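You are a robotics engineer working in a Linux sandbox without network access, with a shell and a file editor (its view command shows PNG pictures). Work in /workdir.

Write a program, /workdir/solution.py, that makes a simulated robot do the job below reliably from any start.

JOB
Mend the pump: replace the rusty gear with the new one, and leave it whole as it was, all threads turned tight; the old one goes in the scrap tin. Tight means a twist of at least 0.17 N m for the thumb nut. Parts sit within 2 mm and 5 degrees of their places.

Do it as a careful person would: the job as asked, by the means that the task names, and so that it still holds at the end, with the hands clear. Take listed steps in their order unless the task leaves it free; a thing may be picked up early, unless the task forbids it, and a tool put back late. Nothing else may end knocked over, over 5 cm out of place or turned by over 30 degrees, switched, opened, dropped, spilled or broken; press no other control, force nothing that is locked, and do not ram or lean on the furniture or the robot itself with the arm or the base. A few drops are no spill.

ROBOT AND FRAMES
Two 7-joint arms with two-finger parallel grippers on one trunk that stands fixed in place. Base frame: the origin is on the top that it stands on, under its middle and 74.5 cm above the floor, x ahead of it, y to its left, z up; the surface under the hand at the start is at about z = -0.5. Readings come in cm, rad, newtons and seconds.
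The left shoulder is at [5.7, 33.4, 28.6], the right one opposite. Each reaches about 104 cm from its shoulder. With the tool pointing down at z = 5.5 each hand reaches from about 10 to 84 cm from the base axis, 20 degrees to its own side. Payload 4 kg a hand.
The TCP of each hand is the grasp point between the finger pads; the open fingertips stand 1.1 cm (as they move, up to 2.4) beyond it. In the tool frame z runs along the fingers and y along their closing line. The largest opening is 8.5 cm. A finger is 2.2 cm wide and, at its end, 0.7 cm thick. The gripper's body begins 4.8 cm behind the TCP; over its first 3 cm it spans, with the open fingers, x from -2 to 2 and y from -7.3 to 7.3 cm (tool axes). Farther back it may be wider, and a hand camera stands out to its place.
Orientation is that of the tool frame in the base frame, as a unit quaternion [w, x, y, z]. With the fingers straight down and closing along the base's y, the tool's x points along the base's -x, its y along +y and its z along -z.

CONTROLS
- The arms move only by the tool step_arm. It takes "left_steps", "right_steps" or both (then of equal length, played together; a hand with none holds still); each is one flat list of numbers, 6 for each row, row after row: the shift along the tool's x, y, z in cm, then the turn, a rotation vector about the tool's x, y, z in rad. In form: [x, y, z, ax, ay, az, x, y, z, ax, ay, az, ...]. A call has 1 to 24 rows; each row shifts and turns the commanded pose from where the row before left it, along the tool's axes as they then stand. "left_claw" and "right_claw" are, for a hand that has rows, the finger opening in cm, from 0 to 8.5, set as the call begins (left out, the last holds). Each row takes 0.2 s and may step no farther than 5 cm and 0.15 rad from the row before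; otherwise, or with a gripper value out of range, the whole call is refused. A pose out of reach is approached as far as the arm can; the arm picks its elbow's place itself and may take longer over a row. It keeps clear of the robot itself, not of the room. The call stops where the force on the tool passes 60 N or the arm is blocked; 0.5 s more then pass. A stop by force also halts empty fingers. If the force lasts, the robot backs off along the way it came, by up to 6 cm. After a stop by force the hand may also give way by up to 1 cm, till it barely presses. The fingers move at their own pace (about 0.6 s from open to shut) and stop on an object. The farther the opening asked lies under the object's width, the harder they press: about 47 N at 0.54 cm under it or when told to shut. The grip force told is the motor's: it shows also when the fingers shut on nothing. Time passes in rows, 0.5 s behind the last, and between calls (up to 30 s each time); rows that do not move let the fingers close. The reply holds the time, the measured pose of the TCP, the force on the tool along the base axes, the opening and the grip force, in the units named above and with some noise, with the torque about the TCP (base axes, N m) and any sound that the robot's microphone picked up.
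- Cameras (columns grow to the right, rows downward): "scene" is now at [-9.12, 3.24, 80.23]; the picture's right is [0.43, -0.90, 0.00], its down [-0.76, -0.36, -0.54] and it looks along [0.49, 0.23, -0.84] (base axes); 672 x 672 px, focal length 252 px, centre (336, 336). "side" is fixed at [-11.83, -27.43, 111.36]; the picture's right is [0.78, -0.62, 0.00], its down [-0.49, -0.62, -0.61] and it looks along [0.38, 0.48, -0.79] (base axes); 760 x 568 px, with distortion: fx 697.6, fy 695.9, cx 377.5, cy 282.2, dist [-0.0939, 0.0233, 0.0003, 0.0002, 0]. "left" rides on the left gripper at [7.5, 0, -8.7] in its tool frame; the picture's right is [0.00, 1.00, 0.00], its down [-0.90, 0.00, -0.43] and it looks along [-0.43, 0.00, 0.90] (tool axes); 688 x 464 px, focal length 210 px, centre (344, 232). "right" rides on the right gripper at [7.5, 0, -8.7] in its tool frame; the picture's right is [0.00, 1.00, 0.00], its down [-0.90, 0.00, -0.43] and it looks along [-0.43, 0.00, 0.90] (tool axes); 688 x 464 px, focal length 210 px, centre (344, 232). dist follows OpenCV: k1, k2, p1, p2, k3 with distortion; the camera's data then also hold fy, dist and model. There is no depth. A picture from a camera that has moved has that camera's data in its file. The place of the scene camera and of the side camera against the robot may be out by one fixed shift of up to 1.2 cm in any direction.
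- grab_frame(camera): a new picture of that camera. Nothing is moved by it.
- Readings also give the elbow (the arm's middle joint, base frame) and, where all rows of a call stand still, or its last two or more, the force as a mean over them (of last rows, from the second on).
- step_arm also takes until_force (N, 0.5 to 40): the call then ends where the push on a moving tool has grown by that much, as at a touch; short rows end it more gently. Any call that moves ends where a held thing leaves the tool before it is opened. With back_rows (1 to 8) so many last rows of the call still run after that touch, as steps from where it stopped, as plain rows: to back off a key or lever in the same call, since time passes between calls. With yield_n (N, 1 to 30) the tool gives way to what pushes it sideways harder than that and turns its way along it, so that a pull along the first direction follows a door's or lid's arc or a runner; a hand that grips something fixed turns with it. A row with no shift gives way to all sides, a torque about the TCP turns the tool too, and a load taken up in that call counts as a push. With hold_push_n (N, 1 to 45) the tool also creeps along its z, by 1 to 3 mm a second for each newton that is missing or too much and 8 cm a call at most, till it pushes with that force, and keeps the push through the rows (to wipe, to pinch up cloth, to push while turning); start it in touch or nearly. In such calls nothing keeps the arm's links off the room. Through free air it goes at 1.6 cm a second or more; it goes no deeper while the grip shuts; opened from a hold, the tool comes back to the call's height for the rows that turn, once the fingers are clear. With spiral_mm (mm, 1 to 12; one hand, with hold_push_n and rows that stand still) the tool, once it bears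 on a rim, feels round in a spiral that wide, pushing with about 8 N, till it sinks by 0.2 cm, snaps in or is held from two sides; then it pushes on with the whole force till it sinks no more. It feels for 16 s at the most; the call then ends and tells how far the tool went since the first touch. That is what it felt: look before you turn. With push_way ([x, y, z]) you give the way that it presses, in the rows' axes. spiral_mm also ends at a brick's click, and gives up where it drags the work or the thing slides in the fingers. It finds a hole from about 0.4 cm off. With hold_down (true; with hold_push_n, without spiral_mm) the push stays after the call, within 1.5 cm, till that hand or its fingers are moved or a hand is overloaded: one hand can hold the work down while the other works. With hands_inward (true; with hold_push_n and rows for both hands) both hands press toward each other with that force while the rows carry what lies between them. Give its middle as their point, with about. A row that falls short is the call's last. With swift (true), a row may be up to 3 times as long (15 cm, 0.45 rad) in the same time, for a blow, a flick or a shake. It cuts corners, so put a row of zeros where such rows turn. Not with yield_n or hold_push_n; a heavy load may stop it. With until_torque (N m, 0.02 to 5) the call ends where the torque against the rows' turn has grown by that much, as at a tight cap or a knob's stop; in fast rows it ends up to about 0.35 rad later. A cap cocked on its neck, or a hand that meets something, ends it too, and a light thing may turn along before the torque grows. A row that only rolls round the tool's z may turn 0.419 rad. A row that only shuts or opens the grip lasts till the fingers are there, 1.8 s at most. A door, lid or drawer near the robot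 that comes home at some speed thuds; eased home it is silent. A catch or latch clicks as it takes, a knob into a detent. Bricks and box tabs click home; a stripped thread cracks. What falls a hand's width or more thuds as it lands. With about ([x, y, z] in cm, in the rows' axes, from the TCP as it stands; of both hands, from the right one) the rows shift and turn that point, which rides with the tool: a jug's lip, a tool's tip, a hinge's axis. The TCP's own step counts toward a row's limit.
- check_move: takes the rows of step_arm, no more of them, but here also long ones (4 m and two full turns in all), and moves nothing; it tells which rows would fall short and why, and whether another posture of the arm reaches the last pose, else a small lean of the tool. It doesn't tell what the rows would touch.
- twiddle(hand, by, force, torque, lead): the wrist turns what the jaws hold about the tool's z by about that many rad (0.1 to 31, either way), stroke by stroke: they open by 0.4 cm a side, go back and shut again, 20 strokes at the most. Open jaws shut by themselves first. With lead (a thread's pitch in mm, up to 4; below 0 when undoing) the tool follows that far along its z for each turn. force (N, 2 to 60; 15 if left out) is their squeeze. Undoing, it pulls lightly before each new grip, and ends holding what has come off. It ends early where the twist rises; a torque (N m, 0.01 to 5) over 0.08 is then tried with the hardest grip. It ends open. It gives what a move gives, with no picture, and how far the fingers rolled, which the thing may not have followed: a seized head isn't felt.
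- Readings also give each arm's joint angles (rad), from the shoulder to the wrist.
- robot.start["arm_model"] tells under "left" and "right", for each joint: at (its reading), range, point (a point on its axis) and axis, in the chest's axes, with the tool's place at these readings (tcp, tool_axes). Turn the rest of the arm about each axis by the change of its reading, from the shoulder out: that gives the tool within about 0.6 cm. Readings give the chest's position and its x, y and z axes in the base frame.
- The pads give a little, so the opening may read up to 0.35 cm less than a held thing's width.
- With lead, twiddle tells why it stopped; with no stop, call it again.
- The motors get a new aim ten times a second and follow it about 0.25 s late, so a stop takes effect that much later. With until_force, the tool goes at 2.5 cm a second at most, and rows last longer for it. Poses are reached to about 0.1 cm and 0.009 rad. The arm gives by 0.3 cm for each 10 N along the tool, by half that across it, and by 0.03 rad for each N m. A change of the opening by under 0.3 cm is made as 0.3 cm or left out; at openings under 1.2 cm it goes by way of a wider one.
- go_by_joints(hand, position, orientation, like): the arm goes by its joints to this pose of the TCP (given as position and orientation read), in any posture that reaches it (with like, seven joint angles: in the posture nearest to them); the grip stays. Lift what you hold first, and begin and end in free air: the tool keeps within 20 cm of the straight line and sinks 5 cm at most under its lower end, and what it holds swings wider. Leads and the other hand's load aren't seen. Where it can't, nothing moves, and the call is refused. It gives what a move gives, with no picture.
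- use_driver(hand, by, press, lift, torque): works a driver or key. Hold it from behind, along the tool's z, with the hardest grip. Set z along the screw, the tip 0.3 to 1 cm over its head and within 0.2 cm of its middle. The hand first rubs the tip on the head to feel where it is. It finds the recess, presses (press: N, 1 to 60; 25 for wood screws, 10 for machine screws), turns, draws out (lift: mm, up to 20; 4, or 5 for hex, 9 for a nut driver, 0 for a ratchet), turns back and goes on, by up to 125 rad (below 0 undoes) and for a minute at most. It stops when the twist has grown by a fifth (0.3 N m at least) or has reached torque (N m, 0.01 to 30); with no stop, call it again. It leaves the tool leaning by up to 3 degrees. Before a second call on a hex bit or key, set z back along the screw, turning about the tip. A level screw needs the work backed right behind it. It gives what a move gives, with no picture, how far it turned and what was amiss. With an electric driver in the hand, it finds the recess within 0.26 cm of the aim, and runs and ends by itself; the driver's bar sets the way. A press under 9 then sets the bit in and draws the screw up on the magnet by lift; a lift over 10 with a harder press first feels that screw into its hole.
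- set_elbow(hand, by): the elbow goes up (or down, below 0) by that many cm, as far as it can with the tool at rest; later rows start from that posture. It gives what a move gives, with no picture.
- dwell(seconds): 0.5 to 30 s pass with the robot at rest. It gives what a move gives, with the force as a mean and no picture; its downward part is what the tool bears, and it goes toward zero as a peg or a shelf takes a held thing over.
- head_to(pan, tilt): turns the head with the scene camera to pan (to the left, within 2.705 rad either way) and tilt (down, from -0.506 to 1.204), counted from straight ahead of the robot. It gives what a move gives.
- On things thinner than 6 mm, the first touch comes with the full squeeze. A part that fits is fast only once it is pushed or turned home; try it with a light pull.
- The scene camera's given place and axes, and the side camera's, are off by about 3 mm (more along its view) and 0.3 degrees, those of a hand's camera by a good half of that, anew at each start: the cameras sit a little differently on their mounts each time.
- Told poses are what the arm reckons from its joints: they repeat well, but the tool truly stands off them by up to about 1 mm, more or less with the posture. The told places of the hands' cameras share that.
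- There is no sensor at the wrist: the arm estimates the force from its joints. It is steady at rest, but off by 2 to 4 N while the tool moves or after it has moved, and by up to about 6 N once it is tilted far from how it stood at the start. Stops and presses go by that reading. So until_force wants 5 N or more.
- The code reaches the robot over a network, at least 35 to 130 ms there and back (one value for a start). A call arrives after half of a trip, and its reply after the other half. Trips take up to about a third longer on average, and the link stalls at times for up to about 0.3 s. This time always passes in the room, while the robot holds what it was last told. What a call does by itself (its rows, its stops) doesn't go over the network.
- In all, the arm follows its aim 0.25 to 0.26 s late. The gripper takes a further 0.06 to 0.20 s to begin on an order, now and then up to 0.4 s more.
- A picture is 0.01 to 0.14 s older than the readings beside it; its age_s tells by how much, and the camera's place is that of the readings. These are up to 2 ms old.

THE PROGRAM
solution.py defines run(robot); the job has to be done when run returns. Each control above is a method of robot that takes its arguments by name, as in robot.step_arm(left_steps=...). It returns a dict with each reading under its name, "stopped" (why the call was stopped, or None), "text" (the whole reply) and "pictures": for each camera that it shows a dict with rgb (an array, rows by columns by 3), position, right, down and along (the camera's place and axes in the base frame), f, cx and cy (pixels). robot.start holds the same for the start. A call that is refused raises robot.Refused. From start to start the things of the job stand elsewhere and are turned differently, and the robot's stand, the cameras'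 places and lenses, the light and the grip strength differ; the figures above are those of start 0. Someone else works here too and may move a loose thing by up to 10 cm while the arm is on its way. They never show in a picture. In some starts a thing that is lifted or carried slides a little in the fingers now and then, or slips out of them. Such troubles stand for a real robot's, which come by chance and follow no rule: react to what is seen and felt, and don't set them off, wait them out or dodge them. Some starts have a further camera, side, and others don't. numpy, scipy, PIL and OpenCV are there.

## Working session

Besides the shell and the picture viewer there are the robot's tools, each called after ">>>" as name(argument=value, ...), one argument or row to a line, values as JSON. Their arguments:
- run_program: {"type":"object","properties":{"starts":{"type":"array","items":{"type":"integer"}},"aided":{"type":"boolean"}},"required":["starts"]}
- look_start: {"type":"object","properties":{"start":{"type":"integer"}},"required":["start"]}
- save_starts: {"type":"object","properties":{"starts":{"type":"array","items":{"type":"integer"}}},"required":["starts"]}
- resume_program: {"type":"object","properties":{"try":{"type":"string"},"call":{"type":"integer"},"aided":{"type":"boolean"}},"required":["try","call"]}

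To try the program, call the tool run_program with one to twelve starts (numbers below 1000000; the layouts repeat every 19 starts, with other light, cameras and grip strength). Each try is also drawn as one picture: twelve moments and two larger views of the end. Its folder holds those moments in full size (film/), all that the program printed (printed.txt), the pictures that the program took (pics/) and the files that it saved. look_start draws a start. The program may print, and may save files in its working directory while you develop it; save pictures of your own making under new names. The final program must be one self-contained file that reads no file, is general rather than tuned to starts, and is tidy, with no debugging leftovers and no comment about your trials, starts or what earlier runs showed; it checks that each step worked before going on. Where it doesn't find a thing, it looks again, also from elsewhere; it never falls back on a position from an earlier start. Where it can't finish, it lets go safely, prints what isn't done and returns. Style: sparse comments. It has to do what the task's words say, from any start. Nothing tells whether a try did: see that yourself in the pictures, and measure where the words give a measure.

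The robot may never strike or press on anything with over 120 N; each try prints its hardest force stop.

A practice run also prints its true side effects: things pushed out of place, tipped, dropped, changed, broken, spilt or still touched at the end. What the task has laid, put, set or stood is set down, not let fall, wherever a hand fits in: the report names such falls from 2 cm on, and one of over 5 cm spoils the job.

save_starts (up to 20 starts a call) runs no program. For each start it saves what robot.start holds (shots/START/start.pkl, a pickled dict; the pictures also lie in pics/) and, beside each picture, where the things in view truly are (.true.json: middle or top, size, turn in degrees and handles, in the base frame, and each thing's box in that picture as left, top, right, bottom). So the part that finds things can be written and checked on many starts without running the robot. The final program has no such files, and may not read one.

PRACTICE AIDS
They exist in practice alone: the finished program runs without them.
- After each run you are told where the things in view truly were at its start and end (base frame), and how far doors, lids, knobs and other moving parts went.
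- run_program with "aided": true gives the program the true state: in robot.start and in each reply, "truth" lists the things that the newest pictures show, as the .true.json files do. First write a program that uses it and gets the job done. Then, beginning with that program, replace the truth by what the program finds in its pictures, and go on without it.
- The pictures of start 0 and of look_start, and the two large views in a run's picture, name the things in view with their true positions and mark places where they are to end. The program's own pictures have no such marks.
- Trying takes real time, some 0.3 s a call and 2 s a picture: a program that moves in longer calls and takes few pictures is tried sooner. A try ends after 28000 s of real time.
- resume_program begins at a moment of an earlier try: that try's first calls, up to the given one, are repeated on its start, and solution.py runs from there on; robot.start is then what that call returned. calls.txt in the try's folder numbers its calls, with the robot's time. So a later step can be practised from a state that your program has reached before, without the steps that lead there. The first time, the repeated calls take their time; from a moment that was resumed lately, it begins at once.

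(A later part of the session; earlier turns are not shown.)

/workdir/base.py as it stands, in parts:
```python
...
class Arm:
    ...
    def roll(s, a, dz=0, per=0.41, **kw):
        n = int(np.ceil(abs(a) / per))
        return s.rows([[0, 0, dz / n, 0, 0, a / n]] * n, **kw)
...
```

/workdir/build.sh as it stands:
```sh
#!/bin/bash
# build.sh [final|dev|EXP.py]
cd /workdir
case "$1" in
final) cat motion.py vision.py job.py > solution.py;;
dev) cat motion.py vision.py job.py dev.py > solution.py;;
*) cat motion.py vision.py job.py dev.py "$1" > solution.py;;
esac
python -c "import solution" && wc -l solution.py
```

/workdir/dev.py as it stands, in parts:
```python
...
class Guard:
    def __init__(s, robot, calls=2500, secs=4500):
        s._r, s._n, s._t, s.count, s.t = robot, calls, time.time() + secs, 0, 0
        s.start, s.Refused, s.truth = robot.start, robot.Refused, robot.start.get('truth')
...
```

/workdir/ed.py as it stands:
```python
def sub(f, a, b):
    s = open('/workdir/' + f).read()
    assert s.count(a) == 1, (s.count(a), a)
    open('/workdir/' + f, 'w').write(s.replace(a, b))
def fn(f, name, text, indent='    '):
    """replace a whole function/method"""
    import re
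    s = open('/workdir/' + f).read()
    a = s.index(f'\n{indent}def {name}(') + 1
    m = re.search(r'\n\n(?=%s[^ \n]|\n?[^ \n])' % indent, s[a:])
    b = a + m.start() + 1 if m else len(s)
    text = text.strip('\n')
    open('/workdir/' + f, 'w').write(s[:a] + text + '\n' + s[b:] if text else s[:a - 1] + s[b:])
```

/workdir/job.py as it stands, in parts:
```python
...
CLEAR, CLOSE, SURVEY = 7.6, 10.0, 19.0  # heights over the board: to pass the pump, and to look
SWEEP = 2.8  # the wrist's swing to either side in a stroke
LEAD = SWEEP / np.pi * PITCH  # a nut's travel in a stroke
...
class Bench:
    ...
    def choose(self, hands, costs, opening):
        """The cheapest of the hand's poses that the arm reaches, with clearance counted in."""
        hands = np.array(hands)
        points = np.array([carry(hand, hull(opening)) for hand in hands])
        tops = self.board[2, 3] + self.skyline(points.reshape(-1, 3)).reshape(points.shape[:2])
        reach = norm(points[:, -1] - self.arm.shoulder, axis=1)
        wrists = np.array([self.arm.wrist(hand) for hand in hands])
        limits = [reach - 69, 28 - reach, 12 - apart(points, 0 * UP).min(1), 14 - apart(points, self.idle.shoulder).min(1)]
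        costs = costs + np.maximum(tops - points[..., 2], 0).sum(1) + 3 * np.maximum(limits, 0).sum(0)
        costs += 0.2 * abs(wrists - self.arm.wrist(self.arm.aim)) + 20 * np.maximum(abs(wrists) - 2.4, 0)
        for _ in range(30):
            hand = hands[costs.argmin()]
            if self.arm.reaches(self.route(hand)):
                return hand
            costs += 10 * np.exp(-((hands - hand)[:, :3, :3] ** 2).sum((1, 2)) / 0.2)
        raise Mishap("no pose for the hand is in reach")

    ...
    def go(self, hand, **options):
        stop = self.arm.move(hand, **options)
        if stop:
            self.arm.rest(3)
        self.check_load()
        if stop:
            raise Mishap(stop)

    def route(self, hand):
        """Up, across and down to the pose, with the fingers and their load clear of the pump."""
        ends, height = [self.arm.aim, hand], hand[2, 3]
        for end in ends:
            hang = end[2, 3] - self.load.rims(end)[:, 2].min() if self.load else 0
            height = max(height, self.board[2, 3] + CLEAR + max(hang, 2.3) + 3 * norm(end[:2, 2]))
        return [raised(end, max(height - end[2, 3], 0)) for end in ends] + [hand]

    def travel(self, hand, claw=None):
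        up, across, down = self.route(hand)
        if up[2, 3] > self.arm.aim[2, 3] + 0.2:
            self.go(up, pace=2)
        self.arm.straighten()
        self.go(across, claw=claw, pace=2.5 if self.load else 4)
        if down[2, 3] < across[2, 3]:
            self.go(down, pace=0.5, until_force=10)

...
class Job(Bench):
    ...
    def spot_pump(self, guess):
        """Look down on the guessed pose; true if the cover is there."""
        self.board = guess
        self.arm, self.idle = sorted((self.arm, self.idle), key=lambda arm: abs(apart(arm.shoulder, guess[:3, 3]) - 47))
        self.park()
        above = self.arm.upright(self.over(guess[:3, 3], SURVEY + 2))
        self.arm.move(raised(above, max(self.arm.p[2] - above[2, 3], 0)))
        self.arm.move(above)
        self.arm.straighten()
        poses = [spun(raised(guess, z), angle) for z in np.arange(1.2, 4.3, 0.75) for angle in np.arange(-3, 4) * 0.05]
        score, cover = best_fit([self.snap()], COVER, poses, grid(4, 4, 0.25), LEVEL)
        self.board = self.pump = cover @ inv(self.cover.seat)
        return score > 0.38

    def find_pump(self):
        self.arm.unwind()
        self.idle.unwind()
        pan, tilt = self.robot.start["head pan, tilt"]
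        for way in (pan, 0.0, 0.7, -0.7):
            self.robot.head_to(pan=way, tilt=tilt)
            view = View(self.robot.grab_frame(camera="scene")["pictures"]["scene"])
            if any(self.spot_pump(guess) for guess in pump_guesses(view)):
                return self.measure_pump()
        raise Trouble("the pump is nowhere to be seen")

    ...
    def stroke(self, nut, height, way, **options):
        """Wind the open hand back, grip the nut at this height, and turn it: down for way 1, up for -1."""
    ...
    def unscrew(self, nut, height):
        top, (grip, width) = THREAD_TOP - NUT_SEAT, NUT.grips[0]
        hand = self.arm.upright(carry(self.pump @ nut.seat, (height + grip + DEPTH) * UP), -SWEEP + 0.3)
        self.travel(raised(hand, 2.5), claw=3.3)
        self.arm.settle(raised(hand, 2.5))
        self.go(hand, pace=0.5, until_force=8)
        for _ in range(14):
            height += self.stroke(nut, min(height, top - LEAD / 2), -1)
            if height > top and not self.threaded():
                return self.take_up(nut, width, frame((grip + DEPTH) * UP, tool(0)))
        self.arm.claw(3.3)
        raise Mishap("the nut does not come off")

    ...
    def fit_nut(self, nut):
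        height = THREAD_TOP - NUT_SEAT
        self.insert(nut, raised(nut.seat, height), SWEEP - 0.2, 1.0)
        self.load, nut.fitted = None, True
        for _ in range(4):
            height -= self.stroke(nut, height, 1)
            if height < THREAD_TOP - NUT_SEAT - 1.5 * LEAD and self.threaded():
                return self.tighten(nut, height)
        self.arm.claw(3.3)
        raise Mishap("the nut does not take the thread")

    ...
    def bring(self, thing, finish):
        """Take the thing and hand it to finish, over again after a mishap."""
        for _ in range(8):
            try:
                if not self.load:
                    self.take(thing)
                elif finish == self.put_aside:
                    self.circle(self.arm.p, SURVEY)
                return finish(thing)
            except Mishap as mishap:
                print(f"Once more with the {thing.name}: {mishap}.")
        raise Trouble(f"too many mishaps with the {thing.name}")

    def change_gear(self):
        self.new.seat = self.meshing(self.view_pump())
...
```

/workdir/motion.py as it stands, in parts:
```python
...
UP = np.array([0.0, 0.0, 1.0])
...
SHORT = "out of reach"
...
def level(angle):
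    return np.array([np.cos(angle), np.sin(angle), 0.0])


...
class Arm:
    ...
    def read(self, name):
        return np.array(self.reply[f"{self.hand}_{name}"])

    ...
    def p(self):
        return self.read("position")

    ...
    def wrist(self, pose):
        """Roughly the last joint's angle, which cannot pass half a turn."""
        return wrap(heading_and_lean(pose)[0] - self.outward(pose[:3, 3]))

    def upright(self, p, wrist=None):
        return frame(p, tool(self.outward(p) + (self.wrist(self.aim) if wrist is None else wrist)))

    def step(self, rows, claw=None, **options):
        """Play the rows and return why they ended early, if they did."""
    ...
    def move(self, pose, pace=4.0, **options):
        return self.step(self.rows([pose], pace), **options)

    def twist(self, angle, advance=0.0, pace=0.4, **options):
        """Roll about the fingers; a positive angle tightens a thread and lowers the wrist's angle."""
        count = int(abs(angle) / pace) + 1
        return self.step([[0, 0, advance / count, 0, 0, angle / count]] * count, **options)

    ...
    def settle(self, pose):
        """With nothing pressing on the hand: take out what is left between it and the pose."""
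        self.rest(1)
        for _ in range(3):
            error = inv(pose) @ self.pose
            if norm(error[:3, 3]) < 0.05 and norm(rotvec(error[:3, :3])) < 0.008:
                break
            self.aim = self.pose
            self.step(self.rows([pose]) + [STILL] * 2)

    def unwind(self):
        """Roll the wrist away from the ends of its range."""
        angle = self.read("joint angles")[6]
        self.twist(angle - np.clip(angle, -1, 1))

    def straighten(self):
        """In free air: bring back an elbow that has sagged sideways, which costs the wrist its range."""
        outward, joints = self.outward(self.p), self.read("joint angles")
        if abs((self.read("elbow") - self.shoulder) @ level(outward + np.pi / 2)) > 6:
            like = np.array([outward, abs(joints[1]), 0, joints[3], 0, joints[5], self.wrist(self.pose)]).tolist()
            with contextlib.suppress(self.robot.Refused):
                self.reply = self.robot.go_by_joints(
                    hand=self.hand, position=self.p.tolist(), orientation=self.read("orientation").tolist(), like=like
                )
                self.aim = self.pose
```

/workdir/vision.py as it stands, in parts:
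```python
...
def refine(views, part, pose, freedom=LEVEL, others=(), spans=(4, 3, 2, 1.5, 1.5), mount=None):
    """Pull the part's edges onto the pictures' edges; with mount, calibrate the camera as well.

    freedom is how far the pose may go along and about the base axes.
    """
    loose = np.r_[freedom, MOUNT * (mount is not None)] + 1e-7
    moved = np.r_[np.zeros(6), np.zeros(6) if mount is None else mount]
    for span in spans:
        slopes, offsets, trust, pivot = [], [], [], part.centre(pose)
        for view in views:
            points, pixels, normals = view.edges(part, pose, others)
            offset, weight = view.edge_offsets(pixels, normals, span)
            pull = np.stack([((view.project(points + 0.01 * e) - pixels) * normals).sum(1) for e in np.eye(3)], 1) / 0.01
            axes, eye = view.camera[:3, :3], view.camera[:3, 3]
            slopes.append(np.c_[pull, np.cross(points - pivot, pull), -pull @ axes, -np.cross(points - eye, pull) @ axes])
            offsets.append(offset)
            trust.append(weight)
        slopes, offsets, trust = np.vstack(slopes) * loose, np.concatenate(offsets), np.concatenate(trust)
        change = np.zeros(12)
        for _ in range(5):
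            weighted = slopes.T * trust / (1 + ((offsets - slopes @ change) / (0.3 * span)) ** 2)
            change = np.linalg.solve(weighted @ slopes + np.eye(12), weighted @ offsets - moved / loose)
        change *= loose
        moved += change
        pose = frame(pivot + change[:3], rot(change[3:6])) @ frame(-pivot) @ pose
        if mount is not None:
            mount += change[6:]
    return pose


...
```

```bash
cd /workdir && python - <<'E'
from ed import *
fn('motion.py','unwind','')
fn('motion.py','straighten','''
    def sagging(self):
        """Whether the elbow has swung far to one side, which costs the wrist its range."""
        return abs((self.read("elbow") - self.shoulder) @ level(self.outward(self.p) + np.pi / 2)) > 14

    def retract(self):
        """Rise, unwind the wrist and go to a plain posture: hand drawn in, elbow on top."""
        self.step([np.r_[max(30 - self.p[2], 0) / 8 * self.aim[2, :3], 0, 0, 0]] * 8)
        mirror = -np.sign(self.shoulder[1])
        angle = mirror * self.read("joint angles")[6]
        self.twist(angle - np.clip(angle, -1, 1))
        outward = self.outward(self.p)
        pose = self.upright(self.shoulder + 35 * level(outward) + 8 * UP)
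        with contextlib.suppress(self.robot.Refused):
            self.reply = self.robot.go_by_joints(
                hand=self.hand,
                position=pose[:3, 3].tolist(),
                orientation=np.roll(Rotation.from_matrix(pose[:3, :3]).as_quat(), 1).tolist(),
                like=np.array([mirror * outward, 0.1, 0, 1.6, 0, 1.45, mirror * self.wrist(pose)]).tolist(),
            )
            self.aim = self.pose
''')
sub('job.py','''        up, across, down = self.route(hand)
        if up[2, 3] > self.arm.aim[2, 3] + 0.2:
            self.go(up, pace=2)
        self.arm.straighten()
''','''        up, across, down = self.route(hand)
        if up[2, 3] > self.arm.aim[2, 3] + 0.2:
            self.go(up, pace=2)
        if self.arm.sagging():
            self.arm.retract()
''')
sub('job.py','''        self.arm.move(above)
        self.arm.straighten()
''','''        self.arm.move(above)
''')
sub('job.py','''        self.arm.unwind()
        self.idle.unwind()
''','''        self.arm.retract()
        self.idle.retract()
''')
E
./build.sh dev && sed -i 's/calls=2500, secs=4500/calls=260, secs=800/' solution.py
```

```text
1284 solution.py
```

>>> run_program(
  starts=[29,5,0,111],
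  aided=true,
)

```text
start 29: the program ran to its end; ended at 447 s after 260 calls; force stops 0; side effects: none; picture: runs/014_start29/film.png
truly, at the start (base frame, cm): drive gear middle [46.6, 15.2, 4.5], turned -150.0 degrees; new gear middle [32.1, -0.5, 3.2], turned 64.0 degrees; pump cover middle [45.0, 14.3, 5.2], turned -150.0 degrees; thumb nut middle [47.6, 18.8, 6.1], turned -49.0 degrees; thumb nut middle [50.2, 14.4, 6.1], turned -150.0 degrees; thumb nut middle [39.8, 14.3, 6.1], turned -150.0 degrees; thumb nut middle [42.4, 9.8, 6.2], turned -106.0 degrees; rusty gear middle [43.5, 13.4, 3.7], turned -135.0 degrees; pump scrap top [66.0, 24.9, 1.3], turned -150.0 degrees; leaflet middle [57.3, -9.5, 12.6], turned -150.0 degrees; pump body middle [45.0, 14.3, 3.6], turned -150.0 degrees; pump board middle [45.3, 13.9, 0.7], turned -150.0 degrees; scrap tin middle [66.0, 24.9, 2.4], turned -150.0 degrees
truly, at the end (base frame, cm): drive gear middle [46.5, 15.3, 4.5], turned -149.0 degrees; new gear middle [32.2, -0.5, 3.2], turned 64.0 degrees; pump cover middle [44.9, 14.3, 5.2], turned -149.0 degrees; thumb nut middle [47.6, 18.9, 6.2], turned -89.0 degrees; thumb nut middle [53.3, 8.9, 2.1], turned -135.0 degrees; thumb nut middle [37.8, 21.1, 2.1], turned -128.0 degrees; thumb nut middle [42.5, 9.8, 6.2], turned -105.0 degrees; rusty gear middle [43.5, 13.4, 3.7], turned -134.0 degrees; pump scrap top [66.0, 24.9, 1.3], turned -150.0 degrees; pump body middle [45.0, 14.3, 3.6], turned -149.0 degrees; pump board middle [45.3, 13.9, 0.7], turned -150.0 degrees; scrap tin middle [66.0, 24.9, 2.4], turned -150.0 degrees; leaflet middle [57.3, -9.5, 12.6], turned -150.0 degrees
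261 calls 447.1 s 745 real; 0 mishaps; SystemExit: guard

start 5: the program ran to its end; ended at 428 s after 260 calls; force stops 0; side effects: none; picture: runs/014_start5/film.png
truly, at the start (base frame, cm): drive gear middle [23.9, -8.5, 4.3], turned -82.0 degrees; new gear middle [23.8, -23.3, 3.0], turned -171.0 degrees; pump cover middle [24.1, -10.3, 5.0], turned -82.0 degrees; thumb nut middle [20.9, -6.2, 6.1], turned -98.0 degrees; thumb nut middle [26.1, -5.4, 6.0], turned -94.0 degrees; thumb nut middle [22.2, -15.1, 5.9], turned -82.0 degrees; thumb nut middle [27.3, -14.4, 5.9], turned -82.0 degrees; rusty gear middle [24.4, -12.0, 3.5], turned -67.0 degrees; pump scrap top [22.4, 13.2, 1.1], turned -82.0 degrees; leaflet middle [50.0, -6.0, 12.4], turned -83.0 degrees; scrap tin middle [22.4, 13.2, 2.2], turned -82.0 degrees; pump body middle [24.1, -10.3, 3.4], turned -82.0 degrees; pump board middle [24.6, -10.2, 0.5], turned -82.0 degrees
truly, at the end (base frame, cm): drive gear middle [23.9, -8.5, 4.3], turned -82.0 degrees; new gear middle [23.8, -23.3, 3.0], turned -171.0 degrees; pump cover middle [24.1, -10.3, 5.0], turned -82.0 degrees; thumb nut middle [20.9, -6.2, 6.3], turned -177.0 degrees; thumb nut middle [32.3, -4.7, 1.9], turned -31.0 degrees; thumb nut middle [33.8, -15.6, 1.9], turned -9.0 degrees; thumb nut middle [27.3, -14.4, 5.9], turned -82.0 degrees; rusty gear middle [24.4, -12.1, 3.5], turned -67.0 degrees; pump scrap top [22.4, 13.2, 1.1], turned -82.0 degrees; pump body middle [24.1, -10.3, 3.4], turned -82.0 degrees; pump board middle [24.6, -10.2, 0.5], turned -82.0 degrees; scrap tin middle [22.4, 13.2, 2.2], turned -82.0 degrees; leaflet middle [50.0, -6.0, 12.4], turned -83.0 degrees
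261 calls 427.5 s 614 real; 0 mishaps; SystemExit: guard

start 0: the program ran to its end; ended at 430 s after 260 calls; force stops 0; side effects: none; picture: runs/014_start0/film.png
truly, at the start (base frame, cm): drive gear middle [29.2, 22.4, 4.6], turned -93.0 degrees; new gear middle [28.6, 2.7, 3.4], turned 55.0 degrees; pump cover middle [29.1, 20.6, 5.4], turned -93.0 degrees; thumb nut middle [26.7, 25.2, 6.2], turned -93.0 degrees; thumb nut middle [31.9, 25.0, 6.4], turned -10.0 degrees; thumb nut middle [26.3, 16.2, 6.2], turned -93.0 degrees; thumb nut middle [31.5, 16.0, 6.4], turned 98.0 degrees; rusty gear middle [29.0, 18.8, 3.9], turned -78.0 degrees; pump scrap top [31.7, 44.0, 1.4], turned -93.0 degrees; leaflet middle [55.1, 19.4, 12.8], turned -93.0 degrees; pump body middle [29.1, 20.6, 3.8], turned -93.0 degrees; pump board middle [29.6, 20.6, 0.9], turned -93.0 degrees; scrap tin middle [31.7, 44.0, 2.5], turned -93.0 degrees
truly, at the end (base frame, cm): drive gear middle [29.2, 22.4, 4.6], turned -92.0 degrees; new gear middle [28.6, 2.7, 3.4], turned 55.0 degrees; pump cover middle [29.1, 20.6, 5.4], turned -92.0 degrees; thumb nut middle [26.7, 25.2, 6.2], turned -92.0 degrees; thumb nut middle [39.3, 16.1, 2.2], turned 31.0 degrees; thumb nut middle [23.4, -2.2, 2.2], turned -121.0 degrees; thumb nut middle [31.5, 16.0, 6.4], turned 99.0 degrees; rusty gear middle [29.0, 18.8, 3.9], turned -77.0 degrees; pump scrap top [31.7, 44.0, 1.4], turned -93.0 degrees; pump body middle [29.1, 20.6, 3.8], turned -92.0 degrees; pump board middle [29.6, 20.6, 0.9], turned -93.0 degrees; scrap tin middle [31.7, 44.0, 2.5], turned -93.0 degrees; leaflet middle [55.1, 19.4, 12.8], turned -93.0 degrees
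261 calls 429.7 s 653 real; 1 mishaps; SystemExit: guard

start 111: the program ran to its end; ended at 449 s after 260 calls; force stops 0; side effects: none; picture: runs/014_start111/film.png
truly, at the start (base frame, cm): drive gear middle [22.9, -10.7, 4.2], turned -83.0 degrees; new gear middle [36.0, -19.8, 3.0], turned 103.0 degrees; pump cover middle [23.2, -12.5, 5.0], turned -83.0 degrees; thumb nut middle [20.0, -8.4, 5.9], turned 74.0 degrees; thumb nut middle [25.1, -7.7, 5.8], turned -83.0 degrees; thumb nut middle [21.2, -17.3, 6.0], turned -66.0 degrees; thumb nut middle [26.3, -16.6, 5.8], turned -83.0 degrees; rusty gear middle [23.4, -14.3, 3.5], turned -68.0 degrees; pump scrap top [21.6, 11.0, 1.0], turned -83.0 degrees; leaflet middle [49.8, -10.1, 12.4], turned -82.0 degrees; pump body middle [23.2, -12.5, 3.4], turned -83.0 degrees; pump board middle [23.6, -12.4, 0.5], turned -83.0 degrees; scrap tin middle [21.6, 11.0, 2.1], turned -83.0 degrees
truly, at the end (base frame, cm): drive gear middle [22.9, -10.7, 4.2], turned -82.0 degrees; new gear middle [36.0, -19.8, 3.0], turned 103.0 degrees; pump cover middle [23.1, -12.5, 5.0], turned -82.0 degrees; thumb nut middle [20.0, -8.3, 6.3], turned -82.0 degrees; thumb nut middle [33.2, -6.7, 1.8], turned -58.0 degrees; thumb nut middle [32.6, -25.6, 1.8], turned 30.0 degrees; thumb nut middle [26.3, -16.6, 5.8], turned -82.0 degrees; rusty gear middle [23.4, -14.2, 3.5], turned -67.0 degrees; pump scrap top [21.6, 11.0, 1.0], turned -83.0 degrees; pump body middle [23.1, -12.5, 3.4], turned -82.0 degrees; pump board middle [23.6, -12.4, 0.5], turned -83.0 degrees; scrap tin middle [21.6, 11.0, 2.1], turned -83.0 degrees; leaflet middle [49.8, -10.1, 12.4], turned -82.0 degrees
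261 calls 449.3 s 700 real; 0 mishaps; SystemExit: guard
```

```bash
cd /workdir && cut -c1-230 runs/014_start0/log.txt | head -70
```

```text
19 t28 spot_pump  -> True <[29.06 20.74  1.19] yaw 87.6 tilt 0.0>[0. 0. 0. 0. 0. 0.]
      ! 34 step_arm stopped in row 12 (right hand): touch
34 t51 lower  -> -0.10 z 7.80 F [ 0.3 -0.2  0.8] Tz 0.12 w 0.0 j [ 0.11 -0.09  0.43]
35 t52 free_spot [P [29.06 19.4   9.01]] -> [22.35  8.88  1.01] 
35 t52 measure_pump  -> None <[29.12 20.59  1.01] yaw -92.5 tilt 0.0>[-0.04  0.02  0.18 -0.   -0.   -0.  ]
        true [([29.1, 20.6, 3.8], -93.0, 0)]
== [thumb nut put_aside]
44 t64 track  -> True <[29.12 20.59  1.01] yaw -92.4 tilt 0.0>
44 t64 rise  -> -0.03 
        true [([26.7, 25.2, 6.2], -93.0, 0), ([31.9, 25.0, 6.4], -10.0, 0), ([26.3, 16.2, 6.2], -93.0, 0), ([31.5, 16.0, 6.4], 98.0, 0)]
57 t82 stroke [thumb nut -0.03 -1] -> 0.11 z 7.65 F [-1.4 -1.5 -2.9] Tz -0.23 w 2.4 j [-1.27  1.11  2.04]
66 t100 stroke [thumb nut 0.09 -1] -> 0.11 z 7.83 F [-0.7 -3.6  0.2] Tz -0.22 w 2.36 j [-1.22  1.07  2.06]
74 t116 stroke [thumb nut 0.20 -1] -> 0.11 z 7.86 F [-1.2  0.  -3. ] Tz 0.03 w 2.36 j [-1.1   0.97  2.11]
83 t133 stroke [thumb nut 0.31 -1] -> 0.11 z 8.03 F [ 0.3 -0.8  0.1] Tz -0.24 w 2.4 j [-1.07  0.94  2.12]
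92 t150 stroke [thumb nut 0.42 -1] -> 0.11 z 8.11 F [ 2.2 -0.7 -3.8] Tz -0.16 w 2.4 j [-1.19  1.04  2.08]
101 t168 stroke [thumb nut 0.53 -1] -> 0.11 z 8.22 F [ 0.   0.5 -3.8] Tz -0.05 w 2.36 j [-1.11  0.96  2.12]
110 t185 stroke [thumb nut 0.64 -1] -> 0.11 z 8.33 F [1.  0.2 0. ] Tz -0.03 w 2.36 j [-1.18  1.02  2.08]
119 t202 stroke [thumb nut 0.74 -1] -> 0.11 z 8.59 F [ 0.6 -1.  -0.4] Tz -0.08 w 2.4 j [-1.21  1.04  2.07]
122 t204 threaded [] -> False z 8.50 F [ 0.7  1.  -0.7] Tz -0.02 w 2.36 j [-1.21  1.04  2.07]
125 t208 take_up  -> None hold <[0.  0.  3.6] yaw 0.0 tilt 180.0> look <[ 0.04 -0.    3.81] yaw 0.1 tilt 176.8>
        true [([26.7, 25.2, 6.2], -92.0, 0), ([31.9, 24.9, 6.4], -9.0, 0), ([26.3, 16.2, 7.1], -48.0, 0), ([31.5, 16.0, 6.4], 99.0, 0)]
125 t208 free_spot [P [26.32 16.33 13.39]] -> [37.53 12.72  1.01] 
126 t208 choose  -> <[37.53 12.72  4.61] yaw 180.0 tilt 180.0> 
      ! 130 step_arm heard: thud | stopped in row 5 (right hand): the held thing left the tool; the commanded pose is now the measured one
Once more with the thumb nut: the thumb nut slipped out.
140 t227 recognise [thumb nut [V V V] [25.18  3.5  28.71]] -> [0.80 <[23.64  2.29  0.95] yaw 0.5 tilt 0.0>] 
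140 t227 find  -> <[23.64  2.29  0.95] yaw 0.5 tilt 0.0> 
        true [([26.7, 25.2, 6.2], -92.0, 0), ([31.9, 24.9, 6.4], -9.0, 0), ([23.6, 2.3, 2.2], -121.0, 0), ([31.5, 16.0, 6.4], 99.0, 0)]
141 t227 choose  -> <[23.64  2.29  4.55] yaw -58.3 tilt 180.0> 
157 t248 take_up  -> None hold <[-0.   0.   3.6] yaw -58.8 tilt 180.0> look <[-0.    0.    3.75] yaw -59.0 tilt 177.4>
        true [([26.7, 25.2, 6.2], -92.0, 0), ([31.9, 24.9, 6.4], -9.0, 0), ([23.7, 2.3, 2.2], -120.0, 1), ([31.5, 16.0, 6.4], 99.0, 0)]
157 t248 free_spot [P [23.65  2.31  5.61]] -> [23.37 -2.18  1.01] 
158 t248 choose  -> <[23.37 -2.18  4.61] yaw -60.0 tilt 180.0> 
163 t254 check_hold [] -> V hold <[-0.   0.   3.6] yaw -58.8 tilt 180.0> look <[-0.    0.    3.75] yaw -59.0 tilt 177.4>
      ! 165 step_arm stopped in row 12 (right hand): touch
165 t258 lower  -> -0.00 z 3.60 F [ 1.  -0.4  1.8] Tz -0.25 w 2.4 j [ 0.08 -0.1  -2.  ]
168 t261 bring [thumb nut put_aside] -> None 
== [thumb nut put_aside]
178 t273 track  -> True <[29.14 20.57  1.01] yaw -92.5 tilt 0.0>
178 t273 rise  -> 0.07 
        true [([26.7, 25.2, 6.2], -92.0, 0), ([31.9, 24.9, 6.4], -9.0, 0), ([23.4, -2.2, 2.2], -121.0, 0), ([31.5, 16.0, 6.4], 99.0, 0)]
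191 t297 stroke [thumb nut 0.07 -1] -> 0.11 z 7.84 F [-0.1 -0.5  0.1] Tz -0.29 w 2.36 j [-1.03  0.94  2.34]
197 t312 stroke [thumb nut 0.18 -1] -> 0.11 z 7.90 F [-1.3  0.5  0.4] Tz -0.09 w 2.4 j [-1.14  1.03  2.31]
203 t326 stroke [thumb nut 0.29 -1] -> 0.11 z 8.07 F [-0.2 -0.8  0.4] Tz -0.4 w 2.36 j [-1.02  0.92  2.36]
211 t343 stroke [thumb nut 0.40 -1] -> 0.11 z 8.10 F [ 0.5  0.3 -0.5] Tz -0.12 w 2.36 j [-1.16  1.05  2.3 ]
217 t357 stroke [thumb nut 0.51 -1] -> 0.11 z 8.26 F [-0.5 -0.2 -0.1] Tz -0.2 w 2.4 j [-1.05  0.95  2.34]
226 t375 stroke [thumb nut 0.63 -1] -> 0.11 z 8.38 F [ 0.7  0.  -0.1] Tz -0.23 w 2.4 j [-1.1   0.99  2.34]
232 t390 stroke [thumb nut 0.74 -1] -> 0.11 z 8.47 F [ 0.8  0.6 -0.5] Tz 0.05 w 2.36 j [-1.18  1.07  2.3 ]
235 t392 threaded [] -> False z 8.39 F [ 1.1  0.2 -1.6] Tz -0.09 w 2.36 j [-1.17  1.06  2.3 ]
238 t395 take_up  -> None hold <[0.  0.  3.6] yaw 0.0 tilt 180.0> look <[ 0.06 -0.01  3.79] yaw 0.3 tilt 176.4>
        true [([26.7, 25.2, 6.2], -92.0, 0), ([31.9, 24.9, 7.1], 78.0, 0), ([23.4, -2.2, 2.2], -121.0, 0), ([31.5, 16.0, 6.4], 99.0, 0)]
238 t395 free_spot [P [31.86 24.97 13.37]] -> [39.43 16.14  1.01] 
239 t395 choose  -> <[39.43 16.14  4.61] yaw 180.0 tilt 180.0> 
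246 t410 check_hold [] -> V hold <[0.  0.  3.6] yaw 0.0 tilt 180.0> look <[ 0.06 -0.01  3.79] yaw 0.3 tilt 176.4>
      ! 248 step_arm stopped in row 12 (right hand): touch
248 t414 lower  -> 0.01 z 3.61 F [0.3 0.3 1.9] Tz -0.07 w 2.36 j [-0.09  0.09  2.1 ]
251 t418 bring [thumb nut put_aside] -> None 
== [thumb nut put_aside]
Traceback (most recent call last):
  File "solution.py", line 1278, in run
    try: globals().get('experiment', _run)(g)
         ~~~~~~~~~~~~~~~~~~~~~~~~~~~~~~~~~^^^
  File "solution.py", line 1204, in run
    action(*arguments)
    ~~~~~~^^^^^^^^^^^^
  File "solution.py", line 1249, in g
    r = f(self, *a, **k)
  File "solution.py", line 1168, in bring
    self.take(thing)
    ~~~~~~~~~^^^^^^^
```

```bash
cd /workdir && sed -n 45,76p runs/014_start0/calls.txt | cut -c1-200; for s in 29 5 111; do echo; echo $s; grep -v true runs/014_start$s/log.txt | cut -c1-170 | head -30; done
```

```text
45 65.9 s step_arm
46 66.7 s step_arm
47 67.8 s step_arm
48 69.0 s step_arm
49 70.1 s step_arm
50 71.9 s step_arm
51 72.6 s step_arm
52 73.4 s step_arm
53 74.1 s step_arm
54 74.9 s step_arm
55 76.0 s step_arm
56 77.2 s step_arm
57 82.2 s step_arm
58 83.6 s step_arm
59 84.3 s step_arm
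60 89.4 s step_arm
61 90.1 s step_arm
62 91.3 s step_arm
63 92.4 s step_arm
64 93.6 s step_arm
65 94.7 s step_arm
66 100.0 s step_arm
67 101.0 s step_arm
68 101.7 s step_arm
69 106.9 s step_arm
70 107.6 s step_arm
71 108.8 s step_arm
72 109.9 s step_arm
73 111.1 s step_arm
74 116.1 s step_arm
75 117.0 s step_arm
76 117.8 s step_arm

29
15 t27 spot_pump  -> True <[44.7  14.45  0.87] yaw 30.6 tilt 0.0>[0. 0. 0. 0. 0. 0.]
      ! 33 step_arm stopped in row 12 (left hand): touch
33 t54 lower  -> 0.05 z 7.95 F [-1.2 -0.5  1.8] Tz -0.13 w 0.0 j [-0.02  0.02 -1.02]
34 t56 free_spot [P [43.94 13.69  8.71]] -> [31.03 13.38  0.86] 
34 t56 measure_pump  -> None <[44.98 14.29  0.86] yaw -149.7 tilt 0.0>[-0.27  0.   -0.05 -0.   -0.   -0.  ]
== [thumb nut put_aside]
43 t68 track  -> True <[44.99 14.3   0.86] yaw -149.8 tilt 0.0>
43 t68 rise  -> 0.01 
60 t94 stroke [thumb nut 0.01 -1] -> 0.11 z 7.68 F [-1.2  1.1 -0.2] Tz -0.39 w 2.35 j [ 1.38 -1.05 -1.75]
66 t108 stroke [thumb nut 0.13 -1] -> 0.11 z 7.85 F [-3.2  0.2 -0.9] Tz -0.01 w 2.41 j [ 1.38 -1.04 -1.76]
72 t121 stroke [thumb nut 0.24 -1] -> 0.11 z 7.93 F [-2.1  1.9 -3.3] Tz -0.09 w 2.35 j [ 1.35 -1.03 -1.77]
79 t136 stroke [thumb nut 0.35 -1] -> 0.11 z 8.06 F [-1.5  1.4 -0.4] Tz -0.13 w 2.35 j [ 1.3  -0.99 -1.8 ]
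85 t149 stroke [thumb nut 0.46 -1] -> 0.11 z 8.19 F [-4.1  0.5  0.1] Tz -0.07 w 2.41 j [ 1.3  -0.99 -1.82]
93 t165 stroke [thumb nut 0.57 -1] -> 0.11 z 8.27 F [-5.6  1.6 -0.5] Tz -0.09 w 2.41 j [ 1.32 -1.   -1.8 ]
102 t182 stroke [thumb nut 0.68 -1] -> 0.11 z 8.39 F [ 0.  -0.8  0.3] Tz -0.06 w 2.35 j [ 1.17 -0.89 -1.9 ]
108 t195 stroke [thumb nut 0.74 -1] -> 0.11 z 8.55 F [-3.3 -0.3  0.5] Tz -0.17 w 2.35 j [ 1.4  -1.04 -1.76]
111 t198 threaded [] -> False z 8.48 F [-1.4 -0.6  0.4] Tz 0.03 w 2.35 j [ 1.4  -1.04 -1.76]
114 t201 take_up  -> None hold <[0.  0.  3.6] yaw 0.0 tilt 180.0> look <[0.05 0.   3.77] yaw -0.2 tilt 173.5>
114 t201 free_spot [P [39.8  14.24 13.19]] -> [37.81 21.11  0.86] 
115 t201 choose  -> <[37.81 21.11  4.46] yaw 105.0 tilt 180.0> 
122 t215 check_hold [] -> V hold <[0.  0.  3.6] yaw 0.0 tilt 180.0> look <[0.05 0.   3.77] yaw -0.2 tilt 173.5>
      ! 124 step_arm stopped in row 11 (left hand): touch
124 t219 lower  -> 0.05 z 3.65 F [-2.   1.2  2.2] Tz -0.07 w 2.35 j [ 0.09 -0.13 -2.07]
127 t223 bring [thumb nut put_aside] -> None 
== [thumb nut put_aside]
137 t236 track  -> True <[45.   14.29  0.86] yaw -149.6 tilt 0.0>
137 t236 rise  -> -0.04 
152 t261 stroke [thumb nut -0.04 -1] -> 0.11 z 7.69 F [-4.8  0.  -0.8] Tz -0.14 w 2.35 j [ 1.24 -1.02 -1.95]
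161 t279 stroke [thumb nut 0.08 -1] -> 0.11 z 7.74 F [-0.6  0.5 -2.5] Tz -0.04 w 2.35 j [ 1.21 -0.98 -1.97]
170 t296 stroke [thumb nut 0.19 -1] -> 0.11 z 7.90 F [-0.8  0.4  0.7] Tz -0.19 w 2.41 j [ 1.11 -0.9  -2.04]

5
19 t28 spot_pump  -> True <[ 23.79 -10.55   1.25] yaw 98.1 tilt 0.0>[0. 0. 0. 0. 0. 0.]
      ! 34 step_arm stopped in row 16 (left hand): touch
34 t51 lower  -> -0.34 z 7.56 F [1.4 0.1 2.1] Tz 0.29 w 0.0 j [ 0.03 -0.02  0.28]
35 t53 free_spot [P [ 24.3  -11.46   8.94]] -> [19.5   1.46  0.7 ] 
35 t53 measure_pump  -> None <[ 24.14 -10.27   0.7 ] yaw -82.2 tilt 0.0>[-0.05  0.12  0.57 -0.   -0.   -0.  ]
== [thumb nut put_aside]
44 t66 track  -> True <[ 24.14 -10.26   0.7 ] yaw -82.1 tilt 0.0>
44 t66 rise  -> 0.07 
58 t90 stroke [thumb nut 0.07 -1] -> 0.11 z 7.79 F [0.7 0.7 1. ] Tz 0.23 w 2.36 j [ 0.96 -0.81 -2.14]
67 t108 stroke [thumb nut 0.18 -1] -> 0.11 z 7.83 F [ 1. -1.  0.] Tz 0.01 w 2.4 j [ 1.01 -0.85 -2.11]
76 t125 stroke [thumb nut 0.30 -1] -> 0.11 z 8.00 F [ 1.  -0.2 -2.8] Tz 0.12 w 2.4 j [ 1.04 -0.87 -2.09]
85 t142 stroke [thumb nut 0.41 -1] -> 0.11 z 8.14 F [1.4 0.8 0.7] Tz 0.13 w 2.36 j [ 1.04 -0.87 -2.1 ]
93 t158 stroke [thumb nut 0.52 -1] -> 0.11 z 8.25 F [ 0.2  0.5 -2.6] Tz 0.12 w 2.36 j [ 1.03 -0.85 -2.11]
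102 t176 stroke [thumb nut 0.63 -1] -> 0.11 z 8.38 F [1.1 1.2 0.3] Tz -0.03 w 2.4 j [ 1.06 -0.87 -2.1 ]
111 t193 stroke [thumb nut 0.74 -1] -> 0.11 z 8.46 F [ 0.7 -1.3 -0.8] Tz 0.05 w 2.4 j [ 1.05 -0.86 -2.11]
114 t196 threaded [] -> False z 8.49 F [ 1.2 -1.7 -0.4] Tz 0.16 w 2.4 j [ 1.05 -0.85 -2.11]
117 t200 take_up  -> None hold <[0.  0.  3.6] yaw 0.0 tilt 180.0> look <[0.01 0.   3.76] yaw 0.0 tilt 178.6>
117 t200 free_spot [P [ 22.21 -15.21  12.89]] -> [ 33.69 -15.52   0.7 ] 
118 t200 choose  -> <[ 33.69 -15.52   4.3 ] yaw 75.0 tilt 180.0> 
125 t212 check_hold [] -> V hold <[0.  0.  3.6] yaw 0.0 tilt 180.0> look <[0.01 0.   3.76] yaw 0.0 tilt 178.6>
      ! 127 step_arm stopped in row 13 (left hand): touch
127 t216 lower  -> 0.05 z 3.65 F [ 0.2 -0.5  2.3] Tz 0.17 w 2.36 j [ 0.2  -0.19 -2.22]
130 t219 bring [thumb nut put_aside] -> None 
== [thumb nut put_aside]
140 t231 track  -> True <[ 24.12 -10.27   0.7 ] yaw -82.2 tilt 0.0>
140 t231 rise  -> 0.05 
157 t256 stroke [thumb nut 0.05 -1] -> 0.11 z 7.73 F [1.8 0.5 1.3] Tz 0.17 w 2.36 j [ 1.28 -1.01 -1.86]
166 t273 stroke [thumb nut 0.16 -1] -> 0.11 z 7.92 F [ 2.7  1.7 -0.5] Tz 0.08 w 2.4 j [ 1.27 -1.01 -1.86]
175 t289 stroke [thumb nut 0.27 -1] -> 0.11 z 7.97 F [-0.7  3.   0.5] Tz 0.0 w 2.4 j [ 1.22 -0.97 -1.9 ]
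181 t302 stroke [thumb nut 0.39 -1] -> 0.11 z 8.09 F [ 1.1 -0.3  0.6] Tz 0.04 w 2.36 j [ 1.09 -0.87 -1.99]

111
19 t31 spot_pump  -> True <[ 23.1  -12.45   0.8 ] yaw 97.5 tilt 0.0>[0. 0. 0. 0. 0. 0.]
      ! 34 step_arm stopped in row 12 (left hand): touch
34 t54 lower  -> -0.07 z 7.83 F [-0.4 -0.3  4.3] Tz 0.14 w 0.0 j [ 0.03 -0.02  0.24]
35 t55 free_spot [P [ 23.31 -13.69   8.61]] -> [18.56 -0.49  0.64] 
35 t55 measure_pump  -> None <[ 23.15 -12.5    0.64] yaw -82.6 tilt 0.0>[-0.   -0.12 -0.03 -0.   -0.   -0.  ]
== [thumb nut put_aside]
44 t68 track  -> True <[ 23.16 -12.5    0.64] yaw -82.6 tilt 0.0>
44 t68 rise  -> 0.14 
56 t89 stroke [thumb nut 0.14 -1] -> 0.11 z 7.91 F [ 0.9 -1.  -1.3] Tz -0.04 w 2.36 j [ 0.99 -0.84 -2.14]
65 t107 stroke [thumb nut 0.25 -1] -> 0.11 z 7.99 F [-0.2 -2.1 -1.8] Tz 0.09 w 2.36 j [ 0.88 -0.74 -2.21]
71 t121 stroke [thumb nut 0.36 -1] -> 0.11 z 8.11 F [ 1.6  0.2 -2.6] Tz -0.07 w 2.39 j [ 0.99 -0.82 -2.16]
77 t135 stroke [thumb nut 0.47 -1] -> 0.11 z 8.18 F [-1.  -0.8 -0.8] Tz 0.02 w 2.39 j [ 1.01 -0.85 -2.14]
83 t149 stroke [thumb nut 0.58 -1] -> 0.11 z 8.34 F [ 0.9  0.  -1.3] Tz -0.06 w 2.36 j [ 1.01 -0.84 -2.15]
89 t163 stroke [thumb nut 0.70 -1] -> 0.11 z 8.42 F [-0.5 -0.5 -0.8] Tz 0.04 w 2.36 j [ 1.   -0.83 -2.15]
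92 t166 threaded [] -> False z 8.41 F [-1.2 -0.4 -0.2] Tz 0.02 w 2.36 j [ 1.   -0.83 -2.15]
95 t169 take_up  -> None hold <[0.  0.  3.6] yaw 0.0 tilt 180.0> look <[-0.   -0.    3.74] yaw 0.0 tilt 177.8>
95 t169 free_spot [P [ 21.13 -17.3   12.95]] -> [ 32.65 -25.38   0.64] 
96 t169 choose  -> <[ 32.65 -25.38   4.24] yaw 60.0 tilt 180.0> 
103 t182 check_hold [] -> V hold <[0.  0.  3.6] yaw 0.0 tilt 180.0> look <[-0.   -0.    3.74] yaw 0.0 tilt 177.8>
      ! 105 step_arm stopped in row 13 (left hand): touch
105 t186 lower  -> 0.04 z 3.64 F [-1.  -1.1  1.2] Tz 0.04 w 2.36 j [ 0.17 -0.17 -2.09]
108 t189 bring [thumb nut put_aside] -> None 
== [thumb nut put_aside]
118 t201 track  -> True <[ 23.15 -12.48   0.64] yaw -82.6 tilt 0.0>
118 t201 rise  -> -0.08 
134 t226 stroke [thumb nut -0.08 -1] -> 0.11 z 7.62 F [ 0.1 -0.2 -2. ] Tz 0.04 w 2.36 j [ 1.19 -0.98 -1.92]
140 t241 stroke [thumb nut 0.04 -1] -> 0.11 z 7.77 F [-0.6 -0.4 -2.7] Tz -0.11 w 2.36 j [ 1.12 -0.91 -1.98]
149 t258 stroke [thumb nut 0.15 -1] -> 0.11 z 7.87 F [-2.6 -0.1 -1.7] Tz -0.04 w 2.39 j [ 1.19 -0.97 -1.92]
158 t275 stroke [thumb nut 0.26 -1] -> 0.11 z 8.04 F [-0.6  0.7  0.2] Tz -0.23 w 2.39 j [ 1.2  -0.96 -1.93]
165 t290 stroke [thumb nut 0.37 -1] -> 0.11 z 8.07 F [ 1.5  0.9 -4.8] Tz -0.03 w 2.36 j [ 1.   -0.82 -2.04]
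```

```bash
cd /workdir && python - <<'E'
from ed import *
fn('motion.py','sagging','')
sub('job.py','''        if self.arm.sagging():
            self.arm.retract()
''','')
sub('job.py','SWEEP = 2.8 ','SWEEP = 2.1 ')
sub('job.py','''                print(f"Once more with the {thing.name}: {mishap}.")
''','''                print(f"Once more with the {thing.name}: {mishap}.")
                if str(mishap) == SHORT:
                    self.arm.retract()
''')
sub('job.py','-SWEEP + 0.3)','-SWEEP)')
sub('job.py','SWEEP - 0.2, 1.0)','SWEEP, 1.0)')
sub('job.py','''        for _ in range(14):
            height += self.stroke''','''        for _ in range(18):
            height += self.stroke''')
sub('job.py','''            for _ in range(14):
                height -= self''','''            for _ in range(18):
                height -= self''')
sub('job.py','''        for _ in range(4):
            height -= self.stroke(nut, height, 1)''','''        for _ in range(5):
            height -= self.stroke(nut, height, 1)''')
sub('job.py','abs(wrists) - 2.4, 0)','abs(wrists) - 2.2, 0)')
sub('motion.py','< 0.008:','< 0.01:')
E
./build.sh dev
```

```text
1280 solution.py
```

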